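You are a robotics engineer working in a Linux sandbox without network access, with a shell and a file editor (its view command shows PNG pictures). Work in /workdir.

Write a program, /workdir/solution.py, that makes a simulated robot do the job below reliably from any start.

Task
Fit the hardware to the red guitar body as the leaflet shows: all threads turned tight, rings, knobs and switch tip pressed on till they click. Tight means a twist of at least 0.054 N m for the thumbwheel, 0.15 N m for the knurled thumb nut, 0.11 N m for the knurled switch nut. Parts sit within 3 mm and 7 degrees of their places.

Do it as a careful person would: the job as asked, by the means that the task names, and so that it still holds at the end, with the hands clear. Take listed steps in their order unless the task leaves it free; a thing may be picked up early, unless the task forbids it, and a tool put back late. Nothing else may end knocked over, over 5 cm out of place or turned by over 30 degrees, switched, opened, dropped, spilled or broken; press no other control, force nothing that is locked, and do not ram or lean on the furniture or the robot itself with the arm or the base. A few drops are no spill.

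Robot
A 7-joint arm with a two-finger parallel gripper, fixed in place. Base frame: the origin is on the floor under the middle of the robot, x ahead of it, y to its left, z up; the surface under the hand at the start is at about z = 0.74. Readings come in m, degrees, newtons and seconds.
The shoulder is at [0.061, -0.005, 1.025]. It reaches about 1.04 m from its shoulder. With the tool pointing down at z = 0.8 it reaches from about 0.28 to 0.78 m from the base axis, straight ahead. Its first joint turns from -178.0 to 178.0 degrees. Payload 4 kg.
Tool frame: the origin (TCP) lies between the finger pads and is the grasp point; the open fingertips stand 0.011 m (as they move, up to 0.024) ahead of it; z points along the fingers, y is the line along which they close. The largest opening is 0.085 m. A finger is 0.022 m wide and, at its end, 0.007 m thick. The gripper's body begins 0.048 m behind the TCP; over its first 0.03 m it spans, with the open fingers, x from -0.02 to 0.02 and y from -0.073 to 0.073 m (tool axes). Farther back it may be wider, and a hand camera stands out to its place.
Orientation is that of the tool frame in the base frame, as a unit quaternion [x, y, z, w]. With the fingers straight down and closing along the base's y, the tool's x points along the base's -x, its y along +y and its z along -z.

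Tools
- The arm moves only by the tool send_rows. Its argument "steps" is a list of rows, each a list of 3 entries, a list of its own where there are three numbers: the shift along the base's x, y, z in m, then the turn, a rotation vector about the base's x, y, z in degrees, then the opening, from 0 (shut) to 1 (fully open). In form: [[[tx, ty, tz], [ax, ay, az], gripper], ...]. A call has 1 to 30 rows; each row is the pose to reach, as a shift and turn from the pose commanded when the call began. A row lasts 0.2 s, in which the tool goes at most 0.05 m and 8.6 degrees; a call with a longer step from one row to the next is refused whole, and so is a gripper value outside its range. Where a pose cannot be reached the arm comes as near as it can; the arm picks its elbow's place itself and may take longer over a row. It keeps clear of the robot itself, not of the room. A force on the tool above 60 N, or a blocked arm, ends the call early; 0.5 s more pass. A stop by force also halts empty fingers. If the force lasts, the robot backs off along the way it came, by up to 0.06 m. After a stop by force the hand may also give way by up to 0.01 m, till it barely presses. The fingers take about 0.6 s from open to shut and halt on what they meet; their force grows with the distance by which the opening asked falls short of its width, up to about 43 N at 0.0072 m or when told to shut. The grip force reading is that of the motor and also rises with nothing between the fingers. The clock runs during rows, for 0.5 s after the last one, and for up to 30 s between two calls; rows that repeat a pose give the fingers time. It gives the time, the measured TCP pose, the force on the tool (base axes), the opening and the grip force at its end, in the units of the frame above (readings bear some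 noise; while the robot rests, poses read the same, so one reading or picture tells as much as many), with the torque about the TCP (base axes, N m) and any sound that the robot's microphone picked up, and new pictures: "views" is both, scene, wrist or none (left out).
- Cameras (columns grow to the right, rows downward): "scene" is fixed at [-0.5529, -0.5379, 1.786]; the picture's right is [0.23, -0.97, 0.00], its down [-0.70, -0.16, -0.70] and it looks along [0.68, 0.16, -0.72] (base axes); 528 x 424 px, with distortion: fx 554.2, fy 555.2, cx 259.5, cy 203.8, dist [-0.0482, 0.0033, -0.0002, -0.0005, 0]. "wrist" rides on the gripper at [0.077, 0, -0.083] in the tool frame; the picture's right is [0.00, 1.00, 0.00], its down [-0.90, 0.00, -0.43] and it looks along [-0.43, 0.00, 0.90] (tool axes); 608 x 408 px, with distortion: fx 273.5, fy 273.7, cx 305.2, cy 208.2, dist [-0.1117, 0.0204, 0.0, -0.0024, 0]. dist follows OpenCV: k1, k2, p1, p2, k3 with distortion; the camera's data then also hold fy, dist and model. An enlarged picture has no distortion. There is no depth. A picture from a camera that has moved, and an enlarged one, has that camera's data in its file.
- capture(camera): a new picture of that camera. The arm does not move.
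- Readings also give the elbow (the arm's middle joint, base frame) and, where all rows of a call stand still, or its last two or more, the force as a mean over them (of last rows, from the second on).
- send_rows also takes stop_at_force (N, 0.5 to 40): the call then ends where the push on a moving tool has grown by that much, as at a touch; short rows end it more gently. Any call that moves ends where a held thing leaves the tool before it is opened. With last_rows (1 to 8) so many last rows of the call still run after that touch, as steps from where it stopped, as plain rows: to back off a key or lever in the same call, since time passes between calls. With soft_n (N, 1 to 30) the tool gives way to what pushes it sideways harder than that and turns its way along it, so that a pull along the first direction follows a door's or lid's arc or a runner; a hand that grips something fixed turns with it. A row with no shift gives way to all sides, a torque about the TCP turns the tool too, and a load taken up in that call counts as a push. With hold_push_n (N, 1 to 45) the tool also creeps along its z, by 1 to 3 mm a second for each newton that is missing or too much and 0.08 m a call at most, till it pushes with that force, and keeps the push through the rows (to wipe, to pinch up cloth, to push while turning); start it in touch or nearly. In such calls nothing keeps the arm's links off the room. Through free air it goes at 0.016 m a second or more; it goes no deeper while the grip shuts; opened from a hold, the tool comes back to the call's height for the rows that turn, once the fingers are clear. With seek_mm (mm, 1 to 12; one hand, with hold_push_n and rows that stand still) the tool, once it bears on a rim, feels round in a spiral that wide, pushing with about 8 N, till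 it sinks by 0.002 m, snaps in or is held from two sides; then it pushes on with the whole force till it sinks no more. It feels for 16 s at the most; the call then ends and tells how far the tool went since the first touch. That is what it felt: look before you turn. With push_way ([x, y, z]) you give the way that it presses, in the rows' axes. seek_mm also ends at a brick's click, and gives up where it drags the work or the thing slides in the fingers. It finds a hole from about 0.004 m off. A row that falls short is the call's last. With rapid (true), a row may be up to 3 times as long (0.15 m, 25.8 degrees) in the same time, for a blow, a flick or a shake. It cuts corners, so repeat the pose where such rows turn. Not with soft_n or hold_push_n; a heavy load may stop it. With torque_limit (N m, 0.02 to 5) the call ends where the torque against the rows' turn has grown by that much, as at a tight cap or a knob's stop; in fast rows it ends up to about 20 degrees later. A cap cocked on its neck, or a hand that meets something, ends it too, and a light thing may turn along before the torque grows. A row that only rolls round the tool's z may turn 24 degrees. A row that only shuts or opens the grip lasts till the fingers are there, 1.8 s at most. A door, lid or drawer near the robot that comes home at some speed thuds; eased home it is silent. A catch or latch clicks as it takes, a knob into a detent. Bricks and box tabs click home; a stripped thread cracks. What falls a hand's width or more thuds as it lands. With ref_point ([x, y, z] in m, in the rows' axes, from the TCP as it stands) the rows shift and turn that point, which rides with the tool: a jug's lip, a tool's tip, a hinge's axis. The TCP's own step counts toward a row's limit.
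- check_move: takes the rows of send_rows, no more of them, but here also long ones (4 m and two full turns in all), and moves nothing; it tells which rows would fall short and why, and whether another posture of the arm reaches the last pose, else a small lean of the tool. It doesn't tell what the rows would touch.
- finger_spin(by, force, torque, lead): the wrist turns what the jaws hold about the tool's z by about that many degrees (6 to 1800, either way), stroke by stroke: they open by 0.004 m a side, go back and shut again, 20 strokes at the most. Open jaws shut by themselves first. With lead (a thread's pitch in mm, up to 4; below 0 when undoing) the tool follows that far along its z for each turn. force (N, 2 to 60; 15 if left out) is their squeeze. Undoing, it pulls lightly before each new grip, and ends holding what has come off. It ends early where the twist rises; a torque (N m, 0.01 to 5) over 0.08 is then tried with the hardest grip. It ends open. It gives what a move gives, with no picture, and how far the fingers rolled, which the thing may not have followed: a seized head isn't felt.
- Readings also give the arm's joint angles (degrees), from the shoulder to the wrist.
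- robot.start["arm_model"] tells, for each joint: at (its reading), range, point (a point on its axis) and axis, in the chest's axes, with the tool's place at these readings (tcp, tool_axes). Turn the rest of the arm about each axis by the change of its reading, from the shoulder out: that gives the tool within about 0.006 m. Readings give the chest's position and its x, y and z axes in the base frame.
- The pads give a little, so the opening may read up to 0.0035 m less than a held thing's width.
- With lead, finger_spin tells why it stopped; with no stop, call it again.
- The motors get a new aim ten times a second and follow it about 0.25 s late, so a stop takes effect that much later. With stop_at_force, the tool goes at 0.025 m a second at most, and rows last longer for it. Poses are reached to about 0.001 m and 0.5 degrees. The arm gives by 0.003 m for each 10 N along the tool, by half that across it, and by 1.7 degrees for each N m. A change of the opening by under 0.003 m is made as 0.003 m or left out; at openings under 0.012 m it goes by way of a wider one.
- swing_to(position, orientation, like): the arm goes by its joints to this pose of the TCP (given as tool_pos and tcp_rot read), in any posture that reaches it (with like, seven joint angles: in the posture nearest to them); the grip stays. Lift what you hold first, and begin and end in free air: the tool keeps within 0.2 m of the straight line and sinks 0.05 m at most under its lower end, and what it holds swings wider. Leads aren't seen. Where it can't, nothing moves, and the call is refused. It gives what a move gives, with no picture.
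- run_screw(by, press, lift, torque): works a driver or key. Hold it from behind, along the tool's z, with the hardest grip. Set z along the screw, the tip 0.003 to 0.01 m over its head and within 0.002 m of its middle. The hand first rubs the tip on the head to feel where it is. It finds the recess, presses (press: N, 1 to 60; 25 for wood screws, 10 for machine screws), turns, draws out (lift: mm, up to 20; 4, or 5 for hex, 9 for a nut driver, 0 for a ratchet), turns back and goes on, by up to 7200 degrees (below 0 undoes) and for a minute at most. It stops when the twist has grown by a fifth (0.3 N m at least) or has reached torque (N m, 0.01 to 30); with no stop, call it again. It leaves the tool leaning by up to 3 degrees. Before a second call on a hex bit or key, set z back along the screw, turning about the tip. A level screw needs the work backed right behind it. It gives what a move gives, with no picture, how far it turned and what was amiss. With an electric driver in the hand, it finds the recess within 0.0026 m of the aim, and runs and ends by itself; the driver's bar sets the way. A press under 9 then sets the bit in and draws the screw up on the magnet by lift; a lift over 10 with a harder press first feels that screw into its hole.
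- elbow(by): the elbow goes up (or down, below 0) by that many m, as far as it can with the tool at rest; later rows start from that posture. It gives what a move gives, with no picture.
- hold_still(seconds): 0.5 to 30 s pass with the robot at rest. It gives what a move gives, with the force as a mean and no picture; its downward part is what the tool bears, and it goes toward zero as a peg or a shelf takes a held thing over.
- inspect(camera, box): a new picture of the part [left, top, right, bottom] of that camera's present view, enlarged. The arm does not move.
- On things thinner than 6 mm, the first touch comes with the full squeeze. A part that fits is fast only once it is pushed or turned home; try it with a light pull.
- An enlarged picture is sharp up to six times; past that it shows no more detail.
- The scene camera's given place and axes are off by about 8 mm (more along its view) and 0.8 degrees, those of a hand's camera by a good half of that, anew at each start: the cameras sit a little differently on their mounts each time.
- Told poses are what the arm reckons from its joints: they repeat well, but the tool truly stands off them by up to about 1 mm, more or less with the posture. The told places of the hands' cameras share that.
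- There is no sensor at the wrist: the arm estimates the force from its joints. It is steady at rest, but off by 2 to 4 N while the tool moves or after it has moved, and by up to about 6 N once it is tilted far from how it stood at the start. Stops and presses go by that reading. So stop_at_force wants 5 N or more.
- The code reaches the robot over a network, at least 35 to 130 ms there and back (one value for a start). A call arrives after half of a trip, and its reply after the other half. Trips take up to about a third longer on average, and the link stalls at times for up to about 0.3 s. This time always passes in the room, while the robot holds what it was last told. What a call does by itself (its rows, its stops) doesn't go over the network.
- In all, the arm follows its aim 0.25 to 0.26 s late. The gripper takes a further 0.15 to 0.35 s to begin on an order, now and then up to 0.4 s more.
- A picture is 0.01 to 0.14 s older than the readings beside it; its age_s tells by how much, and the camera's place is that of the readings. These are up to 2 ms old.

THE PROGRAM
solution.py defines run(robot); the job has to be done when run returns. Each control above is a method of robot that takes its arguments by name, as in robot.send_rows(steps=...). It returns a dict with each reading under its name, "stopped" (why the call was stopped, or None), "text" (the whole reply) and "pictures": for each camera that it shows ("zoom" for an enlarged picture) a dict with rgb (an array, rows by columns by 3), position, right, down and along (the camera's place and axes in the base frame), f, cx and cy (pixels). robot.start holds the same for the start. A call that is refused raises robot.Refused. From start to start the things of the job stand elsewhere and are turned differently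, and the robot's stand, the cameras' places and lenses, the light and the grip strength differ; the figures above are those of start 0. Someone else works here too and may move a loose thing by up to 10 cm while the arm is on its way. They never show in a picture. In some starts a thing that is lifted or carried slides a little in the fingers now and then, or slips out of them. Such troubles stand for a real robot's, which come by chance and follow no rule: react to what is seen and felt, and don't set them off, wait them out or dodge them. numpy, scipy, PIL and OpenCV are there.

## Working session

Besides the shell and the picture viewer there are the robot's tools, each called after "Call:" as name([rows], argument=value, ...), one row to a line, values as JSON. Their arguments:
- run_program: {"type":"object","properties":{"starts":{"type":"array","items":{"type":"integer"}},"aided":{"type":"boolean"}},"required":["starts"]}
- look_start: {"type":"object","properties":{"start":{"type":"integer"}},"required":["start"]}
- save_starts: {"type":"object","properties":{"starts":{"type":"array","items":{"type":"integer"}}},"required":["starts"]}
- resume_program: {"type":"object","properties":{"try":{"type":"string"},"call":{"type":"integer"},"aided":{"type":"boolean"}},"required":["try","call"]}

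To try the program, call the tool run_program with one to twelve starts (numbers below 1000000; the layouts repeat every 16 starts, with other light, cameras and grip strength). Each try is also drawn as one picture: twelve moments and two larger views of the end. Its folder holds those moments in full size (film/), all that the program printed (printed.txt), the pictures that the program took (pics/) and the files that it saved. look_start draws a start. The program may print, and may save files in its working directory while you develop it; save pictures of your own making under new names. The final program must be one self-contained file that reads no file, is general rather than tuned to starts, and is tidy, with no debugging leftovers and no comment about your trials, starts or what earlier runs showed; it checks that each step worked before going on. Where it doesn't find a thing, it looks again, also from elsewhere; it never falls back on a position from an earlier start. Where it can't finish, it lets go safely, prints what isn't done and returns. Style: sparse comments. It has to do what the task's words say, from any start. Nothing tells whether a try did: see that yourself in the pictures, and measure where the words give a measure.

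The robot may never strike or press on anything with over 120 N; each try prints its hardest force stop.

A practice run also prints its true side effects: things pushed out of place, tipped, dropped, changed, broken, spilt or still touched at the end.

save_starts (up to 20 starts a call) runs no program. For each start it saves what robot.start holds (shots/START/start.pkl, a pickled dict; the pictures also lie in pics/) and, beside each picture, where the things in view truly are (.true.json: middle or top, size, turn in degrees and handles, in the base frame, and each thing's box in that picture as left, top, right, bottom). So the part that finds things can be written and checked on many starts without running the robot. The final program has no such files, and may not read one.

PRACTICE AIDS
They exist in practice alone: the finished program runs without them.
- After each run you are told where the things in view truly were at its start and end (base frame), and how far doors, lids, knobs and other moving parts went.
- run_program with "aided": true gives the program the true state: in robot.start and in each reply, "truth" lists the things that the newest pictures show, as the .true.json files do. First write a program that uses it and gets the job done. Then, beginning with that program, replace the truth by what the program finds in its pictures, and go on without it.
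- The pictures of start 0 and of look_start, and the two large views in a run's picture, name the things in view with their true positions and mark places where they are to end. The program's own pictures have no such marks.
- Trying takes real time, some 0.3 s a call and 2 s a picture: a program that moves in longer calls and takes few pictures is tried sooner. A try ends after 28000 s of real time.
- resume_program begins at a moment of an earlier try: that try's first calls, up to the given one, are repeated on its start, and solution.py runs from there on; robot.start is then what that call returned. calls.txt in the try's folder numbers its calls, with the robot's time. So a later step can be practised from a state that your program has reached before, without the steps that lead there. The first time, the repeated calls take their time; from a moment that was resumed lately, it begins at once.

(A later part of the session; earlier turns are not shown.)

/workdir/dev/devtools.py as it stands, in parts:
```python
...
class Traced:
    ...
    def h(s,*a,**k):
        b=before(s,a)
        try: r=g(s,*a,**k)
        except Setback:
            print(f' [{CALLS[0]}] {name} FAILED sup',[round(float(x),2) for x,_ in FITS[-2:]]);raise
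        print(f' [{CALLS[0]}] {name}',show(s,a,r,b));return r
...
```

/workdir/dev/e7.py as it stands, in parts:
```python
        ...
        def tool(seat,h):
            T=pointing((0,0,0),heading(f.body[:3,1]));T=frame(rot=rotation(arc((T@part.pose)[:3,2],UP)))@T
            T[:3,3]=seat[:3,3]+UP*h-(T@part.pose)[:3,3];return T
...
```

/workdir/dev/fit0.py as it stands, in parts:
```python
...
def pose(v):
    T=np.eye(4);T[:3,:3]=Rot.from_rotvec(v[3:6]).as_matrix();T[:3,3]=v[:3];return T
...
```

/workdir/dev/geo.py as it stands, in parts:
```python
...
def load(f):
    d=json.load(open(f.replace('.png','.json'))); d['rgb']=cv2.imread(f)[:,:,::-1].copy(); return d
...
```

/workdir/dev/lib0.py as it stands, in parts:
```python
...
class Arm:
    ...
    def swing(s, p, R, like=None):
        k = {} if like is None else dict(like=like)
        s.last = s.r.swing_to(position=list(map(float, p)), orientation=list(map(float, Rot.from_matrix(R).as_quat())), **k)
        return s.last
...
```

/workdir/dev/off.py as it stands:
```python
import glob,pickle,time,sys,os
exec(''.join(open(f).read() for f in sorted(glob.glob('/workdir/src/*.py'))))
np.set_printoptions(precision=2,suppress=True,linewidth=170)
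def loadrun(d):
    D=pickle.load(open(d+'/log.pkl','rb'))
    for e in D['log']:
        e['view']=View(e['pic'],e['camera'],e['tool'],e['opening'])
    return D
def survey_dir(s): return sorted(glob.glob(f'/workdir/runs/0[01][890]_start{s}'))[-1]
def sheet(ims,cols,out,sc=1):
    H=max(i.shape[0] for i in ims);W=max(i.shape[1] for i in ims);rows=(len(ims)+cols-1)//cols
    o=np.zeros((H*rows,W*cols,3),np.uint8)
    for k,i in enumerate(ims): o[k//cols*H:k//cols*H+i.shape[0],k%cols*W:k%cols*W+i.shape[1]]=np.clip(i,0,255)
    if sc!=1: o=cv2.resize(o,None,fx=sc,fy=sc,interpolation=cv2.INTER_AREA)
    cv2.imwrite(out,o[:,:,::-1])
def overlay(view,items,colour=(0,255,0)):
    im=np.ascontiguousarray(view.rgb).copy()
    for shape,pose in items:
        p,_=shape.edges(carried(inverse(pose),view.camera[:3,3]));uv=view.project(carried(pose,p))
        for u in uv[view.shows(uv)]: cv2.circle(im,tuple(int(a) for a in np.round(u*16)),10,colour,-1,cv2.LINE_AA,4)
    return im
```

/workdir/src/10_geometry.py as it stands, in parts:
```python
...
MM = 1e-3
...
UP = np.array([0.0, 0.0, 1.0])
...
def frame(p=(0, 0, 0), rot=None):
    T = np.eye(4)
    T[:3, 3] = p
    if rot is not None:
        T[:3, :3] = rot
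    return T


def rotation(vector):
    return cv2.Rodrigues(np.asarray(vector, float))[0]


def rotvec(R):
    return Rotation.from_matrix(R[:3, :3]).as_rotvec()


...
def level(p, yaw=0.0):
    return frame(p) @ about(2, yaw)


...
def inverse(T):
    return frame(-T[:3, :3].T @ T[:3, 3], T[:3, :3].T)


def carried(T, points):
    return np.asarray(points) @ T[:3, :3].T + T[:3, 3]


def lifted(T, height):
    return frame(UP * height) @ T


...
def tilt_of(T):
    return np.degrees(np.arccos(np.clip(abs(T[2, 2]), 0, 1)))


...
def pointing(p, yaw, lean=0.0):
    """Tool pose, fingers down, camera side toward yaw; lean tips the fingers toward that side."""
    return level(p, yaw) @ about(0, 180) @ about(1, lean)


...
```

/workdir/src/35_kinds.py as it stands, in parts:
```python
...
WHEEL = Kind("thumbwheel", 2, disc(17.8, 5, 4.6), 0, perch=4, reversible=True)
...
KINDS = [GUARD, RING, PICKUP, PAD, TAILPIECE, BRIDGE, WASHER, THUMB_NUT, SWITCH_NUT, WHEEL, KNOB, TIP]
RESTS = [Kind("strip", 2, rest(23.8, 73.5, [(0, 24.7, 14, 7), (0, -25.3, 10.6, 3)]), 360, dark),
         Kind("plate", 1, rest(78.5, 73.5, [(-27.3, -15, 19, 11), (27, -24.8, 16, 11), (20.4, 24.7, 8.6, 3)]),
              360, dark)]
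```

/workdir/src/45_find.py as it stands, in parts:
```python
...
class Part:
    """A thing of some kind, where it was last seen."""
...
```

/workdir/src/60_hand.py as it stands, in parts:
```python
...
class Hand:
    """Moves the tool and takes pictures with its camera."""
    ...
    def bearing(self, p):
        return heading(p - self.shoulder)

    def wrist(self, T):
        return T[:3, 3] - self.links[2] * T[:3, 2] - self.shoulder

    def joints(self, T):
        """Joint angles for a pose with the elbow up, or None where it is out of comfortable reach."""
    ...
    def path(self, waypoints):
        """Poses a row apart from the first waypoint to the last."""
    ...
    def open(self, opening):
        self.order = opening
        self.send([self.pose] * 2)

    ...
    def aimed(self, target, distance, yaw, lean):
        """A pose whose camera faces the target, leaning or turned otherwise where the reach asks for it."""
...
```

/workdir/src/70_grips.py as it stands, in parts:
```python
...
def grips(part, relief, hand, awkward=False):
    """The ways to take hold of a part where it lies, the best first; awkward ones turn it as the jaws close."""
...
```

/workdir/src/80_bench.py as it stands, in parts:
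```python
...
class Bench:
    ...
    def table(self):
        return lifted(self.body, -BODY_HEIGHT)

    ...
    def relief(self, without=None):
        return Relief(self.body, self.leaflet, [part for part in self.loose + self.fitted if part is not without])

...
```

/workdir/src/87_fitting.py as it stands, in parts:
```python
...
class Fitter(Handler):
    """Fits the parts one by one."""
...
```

View /workdir/runs/022_start6/film.png

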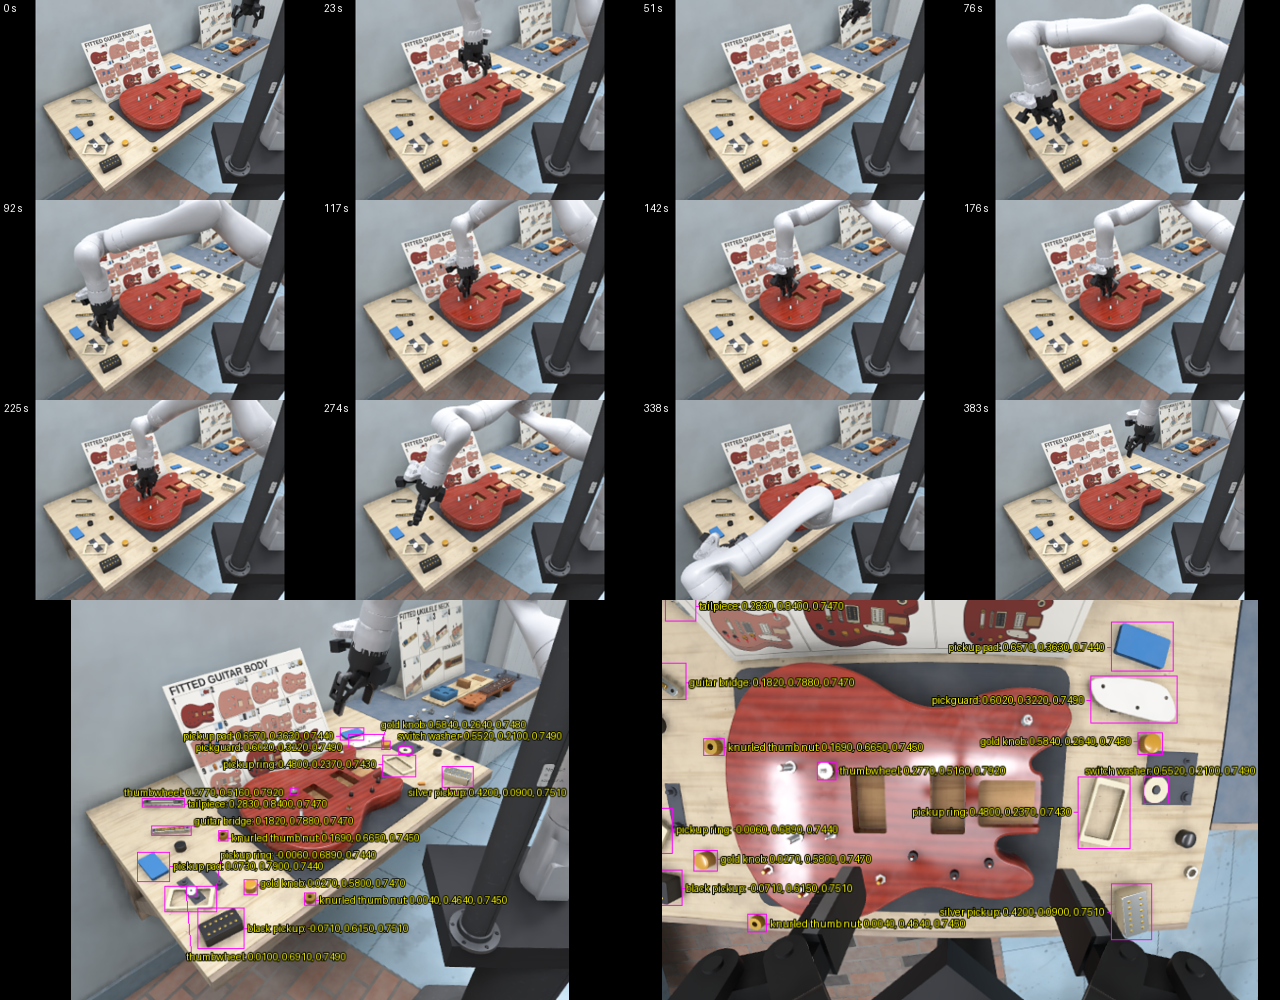

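```bash
cd /workdir && for r in 022_start2 021_start7 022_start4; do echo $r; awk '/^=====/{job=$2$3} / sits /{s=$0; sub(/.*sits /,"",s); sub(/rot\[.*\] /,"",s); gsub(/  */," ",s); printf "%s:%s; ", substr(job,1,9), s}' runs/$r/printed.txt; echo; done; sed -n '52,72p' runs/022_start4/printed.txt | cut -c1-170
```

```text
022_start2
thumbwhee:True [0. 0. 0.3] sup 0.86; thumbwhee:True [0.1 0.1 0.2] sup 0.88; switchwas:True [0.4 0.6 0.3] sup 0.88; tailpiece:True [-0. 0.7 1. ] sup 0.77; switchnut:True [-0.3 0. -0.2] sup 0.88; thumbnut:True [ 0.1 -0.3 0.2] sup 0.95; thumbnut:True [0.2 0. 0.4] sup 0.91; blackpick:True [-0.1 0.4 -0.5] sup 0.91; silverpic:True [ 0.3 -0.2 -1.2] sup 0.92; ring(-45,:True [-0. 0.2 0.3] sup 0.94; ring(45,:True [0.4 0.7 1.6] sup 0.97; pickguard:True [ 0.5 -0.1 0.8] sup 0.83; bridge(-8:True [ 0.4 -1.3 1. ] sup 0.76; switchtip:True [0.6 0.1 1.1] sup 0.88; switchtip:True [ 0.6 -0. -0.5] sup 0.87; blackknob:True [-0. -0.1 -0.7] sup 0.72; blackknob:True [ 0.1 0.1 -0.4] sup 0.71; goldknob:True [-0.4 -0. 0.1] sup 0.91; goldknob:True [-0.3 0. -0. ] sup 0.90; 
021_start7
thumbwhee:True [-0. 0. 0.2] sup 0.84; thumbwhee:True [ 0.9 -0.7 2.1] sup 0.89; switchwas:True [-0.8 0.1 0.8] sup 0.87; tailpiece:True [-0.6 -0.6 0.6] sup 0.70; switchnut:True [ 0.1 -0.1 0.6] sup 0.90; thumbnut:True [-0.3 0.2 0.7] sup 0.95; thumbnut:True [0.7 1. 2.1] sup 0.93; blackpick:True [-0.3 -0.1 0.1] sup 0.86; silverpic:True [-0.5 0.7 -0.5] sup 0.97; ring(-45,:True [ 0.3 -0.3 0.8] sup 0.96; ring(45,:True [0.1 0.8 1.8] sup 0.98; ring(45,:True [-0. 0.6 1. ] sup 0.93; pickguard:True [0.2 0. 1. ] sup 0.86; bridge(-8:True [0. 1. 2.3] sup 0.85; switchtip:False [ 0.2 -0.4 1.7] sup 0.36; switchtip:False [-0.3 -0.6 -6.5] sup 0.51; switchtip:True [-0.8 0. 0.9] sup 0.84; blackknob:True [-0.3 0.2 -0.2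] sup 0.76; blackknob:True [ 0.1 -0.2 -0.4] sup 0.70; goldknob:True [-0.1 0.2 0.3] sup 0.91; goldknob:True [0.2 0.3 0.3] sup 0.90; 
022_start4
thumbwhee:True [-0. 0.2 -0.1] sup 0.84; thumbwhee:True [-0. 0. 0.4] sup 0.90; switchwas:askew in the fingers.; switchwas:True [-0.3 -0.8 -0.1] sup 0.89; tailpiece:False [-0.7 -0.4 4.2] sup 0.78; tailpiece:True [-0.5 -0.3 0.5] sup 0.58; switchnut:True [-1.8 0.1 0.4] sup 0.87; thumbnut:False [-0.2 0.5 6.6] sup 0.97; 
 [153] watch [338.3  32.4   5.2] rot[-4.4 10.6 44.7] sup 0.96
 [155] watch [338.4  32.4   5.1] rot[-4.3 10.2 45.5] sup 0.96
 [155] approach switch washer final=True cost=1.6 tilt=1 width=36 open=47 held=[-2.1 -0.  24.5]
   #157 send stop_a=8 p[339.9  35.1 -16.5] F[-0.3  0.7  3.2] w47.6 j7=8  
   #158 send stop_a=7 p[341.7  34.  -17.1] F[-1.1  1.5  8.8] w47.9 j7=9  
 [161] grasp FAILED sup [0.96, 0.96]
Setback: the switch washer was not gripped.
   suspect n=20 top=1.02 score=0.96 at [338.2  33.5 -40.1] z.up=0.98
 [173] hunt [338.3  33.5   0. ] found [('switch washer', '[338.1  33.4   4.9] rot[-4.1 10.1 43.9]', 0.96)]
 [173] scan [338.6  32.5   0. ] found [('switch washer', '[338.1  33.4   4.9] rot[-4.1 10.1 43.9]', 0.96)]
 [175] watch [338.   33.5   4.8] rot[-4.3  9.9 47. ] sup 0.95
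 [175] approach switch washer final=True cost=1.6 tilt=1 width=36 open=47 held=[-2.2 -0.  24.6]
   #177 send stop_a=8 p[339.8  34.9 -16.5] F[-0.4  0.1  0.8] w46.8 j7=8  
   #178 send stop_a=7 p[339.7  35.  -22.8] F[0.1 0.3 0.6] w46.8 j7=9  
 [181] grasp w=37.5 g=61
 [183] check_hold FAILED sup [0.95, 0.26]
 [183] insert FAILED sup [0.95, 0.26]
Setback: the switch washer sits askew in the fingers.
 [185] set_aside FAILED sup [0.95, 0.26]
Setback: the switch washer has slipped out of the fingers.
   suspect n=13 top=0.99 score=0.96 at [-187.   -37.1    4.9] z.up=0.98
```

```bash
cd /workdir && for r in 022_start2 021_start0 021_start7 022_start4; do echo $r; awk '/ sight_body /{s=$0; sub(/.*sight_body /,"",s); gsub(/  */," ",s); sub(/sup /,"",s); printf "%s; ", s}' runs/$r/printed.txt; echo; done; python3 - <<'E'
import pickle,numpy as np
for s in (0,6,22):
  try:
    S=pickle.load(open(f'/workdir/shots/{s}/start.pkl','rb'));print(s,S['pictures']['scene']['position'])
  except Exception as e: pass
print(S['text'][:1500])
E
```

```text
022_start2
[ 0.2 -0.1] 0.91; [ 0.2 -0.1] 0.91; [-0.1 -0.2] 0.84; [-0. -0.4] 0.92; [0. 0.2] 0.76; [ 0.4 -0.1] 0.89; [ 0.3 -0.3] 0.87; [ 0.2 -0.4] 0.95; [ 0.3 -0. ] 0.98; [ 0.1 -0.3] 0.94; [ 0.4 -0. ] 0.99; [ 0.2 -0.5] 0.88; [0.1 0. ] 0.94; [0.4 0.1] 0.87; [ 0.4 -0.3] 0.82; [-0.3 0.6] 0.87; [ 0.7 -0.5] 0.76; [ 0.6 -0.2] 0.83; [ 0.6 -0.2] 0.83; [ 0.6 -0.2] 0.76; 
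021_start0
[-0.3 0.2] 0.88; [-0.3 0.1] 0.89; [-0.4 -0. ] 0.83; [-0.4 -0.6] 0.92; [-0.4 -0.2] 0.79; [-0.2 -0.5] 0.86; [-0.3 -0.6] 0.88; [-0.8 -0.8] 0.95; [-0.6 -0.4] 0.98; [-0.6 -0.8] 0.97; [-0.5 -0.6] 0.98; [-0.7 -0.9] 0.95; [-0.6 -0.6] 0.97; [0.5 0.2] 0.86; [-0.5 -0.8] 0.76; [-0.3 -0.7] 0.87; [-0.5 -0.7] 0.84; [-0.6 0.1] 0.93; [-0.7 -0.6] 0.89; [-0.5 0.3] 0.92; [-0.1 -1.1] 0.79; [-0.3 -1. ] 0.83; [-0. -0.7] 0.87; [-0.3 -0.3] 0.82; 
021_start7
[ 0.3 -0. ] 0.94; [ 0.4 -0. ] 0.93; [ 0.6 -0.9] 0.85; [ 1.1 -2.3] 0.91; [ 0.5 -0.6] 0.73; [ 1.1 -2.2] 0.90; [ 0.6 -0.9] 0.44; [ 0.8 -1.4] 0.91; [ 0.7 -1.2] 0.98; [ 0.7 -1.4] 0.92; [ 0.7 -1.2] 0.98; [ 1. -1.4] 0.87; [ 0.7 -1.3] 0.90; [ 0.6 -0.8] 0.80; [ 0.9 -1.5] 0.87; [ 0. -1.5] 0.87; [ 0.1 -1.4] 0.89; [ 1.3 -2. ] 0.86; [ 1.1 -1.6] 0.80; [ 1.1 -1.5] 0.82; [ 1.1 -1.6] 0.76; 
022_start4
[-0. 0.2] 0.91; [0. 0.1] 0.89; [-1.9 -0.9] 0.85; [-0.6 -2.3] 0.81; [-1. -1.2] 0.36; [-0.9 -2.1] 0.49; [-2.3 -0.8] 0.79; [ 0. -2.] 0.84; 
0 [-0.5529 -0.5379  1.786 ]
6 [-0.5026  0.4303  1.3768]
clock: 0.0
tool_pos: [0.5182, 0.0459, 1.056]
tcp_rot: [-0.001, 1.0, 0.0, 0.0]
wrist_force: [0.0, 0.0, 0.0]
torque: [0.0, 0.0, 0.0]
grip_width: 0.0851
grip_force: 0.0
joint angles: [-30.4, 34.0, -65.0, 77.2, 30.5, 87.4, 148.3]
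elbow: [0.2539, -0.1252, 1.3769]
chest position: [-0.0001, 0.0001, 1.0248]
chest axes: [[1.0, 0.0004, 0.0], [-0.0004, 1.0, 0.0], [0.0, 0.0, 1.0]]
```

```bash
cd /workdir && cat > dev/e11.py <<'E'
def run(robot):
    hand=Hand(robot)
    body=level([.315,.426,.786],-45.08)
    wheel=carried(body,[-.402,-.028,-.04])
    hand.swing(hand.aimed(wheel,.25,hand.bearing(wheel),20))
    def chk(T,full=False):
        poses=hand.path([hand.pose,T]);now=hand.pose
        poses=poses[::-1][::max(1,len(poses)//12)][::-1]
        rows=[[(P[:3,3]-now[:3,3]).tolist(),np.degrees(rotvec(P@inverse(now))).tolist(),1.0] for P in poses]
        r=robot.check_move(steps=rows)
        return r
    n=0
    for way in range(0,360,30):
        for lean in (30,55):
            for spin in (0,180):
                T=pointing(wheel+UP*.03,way+spin,lean if spin==0 else -lean)
                j=hand.joints(T)
                if j is None: continue
                r=chk(T)
                if n<1: print({k:v for k,v in r.items() if k!='pictures'})
                n+=1
                print(way,lean,spin,np.round(j),r['text'][:230].replace('\n',' | '))
E
./mk.sh dev/e11.py; cat mk.sh
```

```text
#!/bin/bash
cd /workdir; cat src/*.py "$@" > solution.py; python3 -c "import ast;ast.parse(open('solution.py').read())"
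```

Call:
run_program(starts=[6])

```text
start 6: the program ran to its end; ended at 10 s after 22 calls; force stops 0; side effects: none; picture: runs/023_start6/film.png
truly, at the start (base frame, m): pickup pad middle [0.657, 0.363, 0.744], turned 32.0 degrees; silver pickup middle [0.42, 0.09, 0.751], turned -30.0 degrees; pickup pad middle [0.073, 0.79, 0.744], turned -44.0 degrees; black pickup middle [-0.071, 0.615, 0.751], turned -144.0 degrees; guitar bridge middle [0.182, 0.788, 0.747], turned 9.0 degrees; tailpiece middle [0.283, 0.84, 0.747], turned -178.0 degrees; switch washer middle [0.552, 0.21, 0.749], turned -45.0 degrees; pickguard middle [0.602, 0.322, 0.749], turned -45.0 degrees; pickup ring middle [0.48, 0.237, 0.743], turned -56.0 degrees; pickup ring middle [-0.007, 0.689, 0.744], turned 1.0 degrees; thumbwheel middle [0.034, 0.643, 0.751], turned -45.0 degrees; knurled thumb nut middle [0.004, 0.464, 0.745], turned 118.0 degrees; thumbwheel middle [0.008, 0.691, 0.748], turned -54.0 degrees; knurled thumb nut middle [0.169, 0.665, 0.745], turned -130.0 degrees; gold knob middle [0.584, 0.264, 0.748], turned -58.0 degrees; gold knob middle [0.027, 0.58, 0.747], turned -10.0 degrees
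truly, at the end (base frame, m): pickup pad middle [0.657, 0.363, 0.744], turned 32.0 degrees; silver pickup middle [0.42, 0.09, 0.751], turned -30.0 degrees; pickup pad middle [0.073, 0.79, 0.744], turned -44.0 degrees; black pickup middle [-0.071, 0.615, 0.751], turned -144.0 degrees; guitar bridge middle [0.182, 0.788, 0.747], turned 9.0 degrees; tailpiece middle [0.283, 0.84, 0.747], turned -178.0 degrees; switch washer middle [0.552, 0.21, 0.749], turned -45.0 degrees; pickguard middle [0.602, 0.322, 0.749], turned -45.0 degrees; pickup ring middle [0.48, 0.237, 0.743], turned -56.0 degrees; pickup ring middle [-0.007, 0.689, 0.744], turned 1.0 degrees; thumbwheel middle [0.034, 0.643, 0.751], turned -45.0 degrees; knurled thumb nut middle [0.004, 0.464, 0.745], turned 118.0 degrees; thumbwheel middle [0.008, 0.691, 0.748], turned -54.0 degrees; knurled thumb nut middle [0.169, 0.665, 0.745], turned -130.0 degrees; gold knob middle [0.584, 0.264, 0.748], turned -58.0 degrees; gold knob middle [0.027, 0.58, 0.747], turned -10.0 degrees
{'stopped': None, 'text': 'every row is in reach', 'every row is in reach': ''}
0 30 0 [ 106.   79.    0.   23.   29.   88. -110.] every row is in reach
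0 30 180 [106.  79.   0.  23.  29.  88.  70.] every row is in reach
30 30 0 [107.  63.   0.  60.  36.  55. -97.] every row is in reach
30 30 180 [107.  63.   0.  60.  36.  55.  83.] every row is in reach
30 55 0 [ 115.   70.    0.   63.   65.   64. -126.] every row is in reach
30 55 180 [115.  70.   0.  63.  65.  64.  54.] every row is in reach
60 30 0 [103.  55.   0.  79.  43.  30. -78.] every row is in reach
60 30 180 [103.  55.   0.  79.  43.  30. 102.] every row is in reach
60 55 0 [ 110.   60.    0.   94.  109.   42. -149.] every row is in reach
60 55 180 [110.  60.   0.  94. 109.  42.  31.] every row is in reach
120 30 0 [ 87.  54.   0.  82. -43.  24.  70.] every row is in reach
120 30 180 [  87.   54.    0.   82.  -43.   24. -110.] every row is in reach
120 55 180 [  81.   59.    0.   99. -125.   40.  -22.] every row is in reach
150 30 0 [ 82.  61.   0.  66. -38.  48.  93.] every row is in reach
150 30 180 [ 82.  61.   0.  66. -38.  48. -87.] every row is in reach
150 55 0 [ 73.  66.   0.  73. -74.  56. 131.] every row is in reach
150 55 180 [ 73.  66.   0.  73. -74.  56. -49.] every row is in reach
180 30 0 [ 81.  73.   0.  36. -30.  78. 107.] every row is in reach
180 30 180 [ 81.  73.   0.  36. -30.  78. -73.] every row is in reach
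180 55 0 [ 73.  87.   0.  20. -52.  93. 114.] every row is in reach
180 55 180 [ 73.  87.   0.  20. -52.  93. -66.] every row is in reach
```

```bash
cd /workdir && cat > dev/t_w6.py <<'E'
exec(open('/workdir/dev/off.py').read())
S=pickle.load(open('/workdir/runs/022_start6/state_94.pkl','rb'))
K={k.name:k for k in KINDS+RESTS}
class R_: pass
r=R_();r.start=pickle.load(open(f'/workdir/shots/6/start.pkl','rb'));f=Fitter(r);h=f.hand
f.body,f.leaflet=S['body'],S['leaflet']
f.loose=[Part(K[n],P) for n,P,c,s in S['parts']['loose']]
for p in f.loose: print(p.kind.name,(carried(inverse(f.table),p.pose[:3,3])*1e3).round(1),round(tilt_of(p.pose)))
w=[p for p in f.loose if p.kind is WHEEL][0]
w.pose=f.table@frame(np.array([-402.3,-28.3,6.6])*MM,rotation(np.radians([41,18.6,-126])))
G=grips(w,f.relief(w),h)
for g in G[:6]: print(round(g.cost,1),round(tilt_of(g.tool)),np.round(h.joints(lifted(g.tool,.01))),h.joints(g.tool@frame(-.045*UP)) is not None,h.wrist(g.tool)+h.shoulder)
E
python3 dev/t_w6.py; python3 - <<'E'
import pickle,numpy as np,cv2
L=pickle.load(open('/workdir/runs/022_start6/log.pkl','rb'))['log']
print([ (e['call'],e['by']) for e in L if e['call']>90][:20])
E
```

```text
switch washer [321.4  15.    8.4] 0
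pad [-428.3   85.3    0.2] 0
pad [287.7 196.6   0. ] 0
pickguard [277.2 129.4   8.6] 0
ring [251.6 -17.5  -0.3] 0
thumb nut [-246.3 -194.5    0. ] 0
thumb nut [-271.7   65.6   -0. ] 0
switch nut [ 407.5 -108.6    0. ] 0
knob [305.5  75.4  -0.1] 0
ring [-413.4  -42.3   -0.2] 0
knob [384.1 -54.7  -0.1] 0
pickup [-406.2 -140.2   -0.1] 0
knob [-312.2  -95.8   -0.1] 0
strip [-351.2  -20.8    0.4] 0
switch tip [ 227.1 -120.2    4.6] 90
pickup [ 313.  -163.9   -0.4] 0
strip [-401.   -20.8    0.4] 0
plate [348.8  30.    1.1] 0
knob [-359.7   98.5    0.1] 0
bridge [-348.7  161.7    0. ] 0
tailpiece [-314.8  268.9    0.1] 0
thumbwheel [-403.1  -28.8    6.9] 33
12.3 55 [ 116.   84.    0.   28.   53.   88. -101.] True [-0.25  0.64  0.94]
13.3 54 [116.  79.   0.  39.  54.  82. -97.] True [-0.25  0.62  0.95]
13.7 50 [115.  82.   0.  28.  48.  88.  81.] True [-0.24  0.65  0.97]
14.7 46 [ 113.   84.    0.   19.   43.   93. -103.] False [-0.23  0.67  0.98]
16.8 49 [115.  78.   0.  36.  49.  82.  88.] True [-0.23  0.63  0.97]
[(94, 'sits'), (96, 'watch'), (99, 'watch'), (103, 'scan'), (104, 'scan'), (106, 'h'), (108, 'hunt'), (110, 'hunt'), (112, 'watch'), (117, 'watch'), (122, 'watch'), (127, 'watch'), (132, 'watch'), (140, 'watch'), (145, 'watch'), (147, 'watch'), (149, 'watch'), (151, 'watch'), (153, 'watch'), (160, 'scan')]
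```

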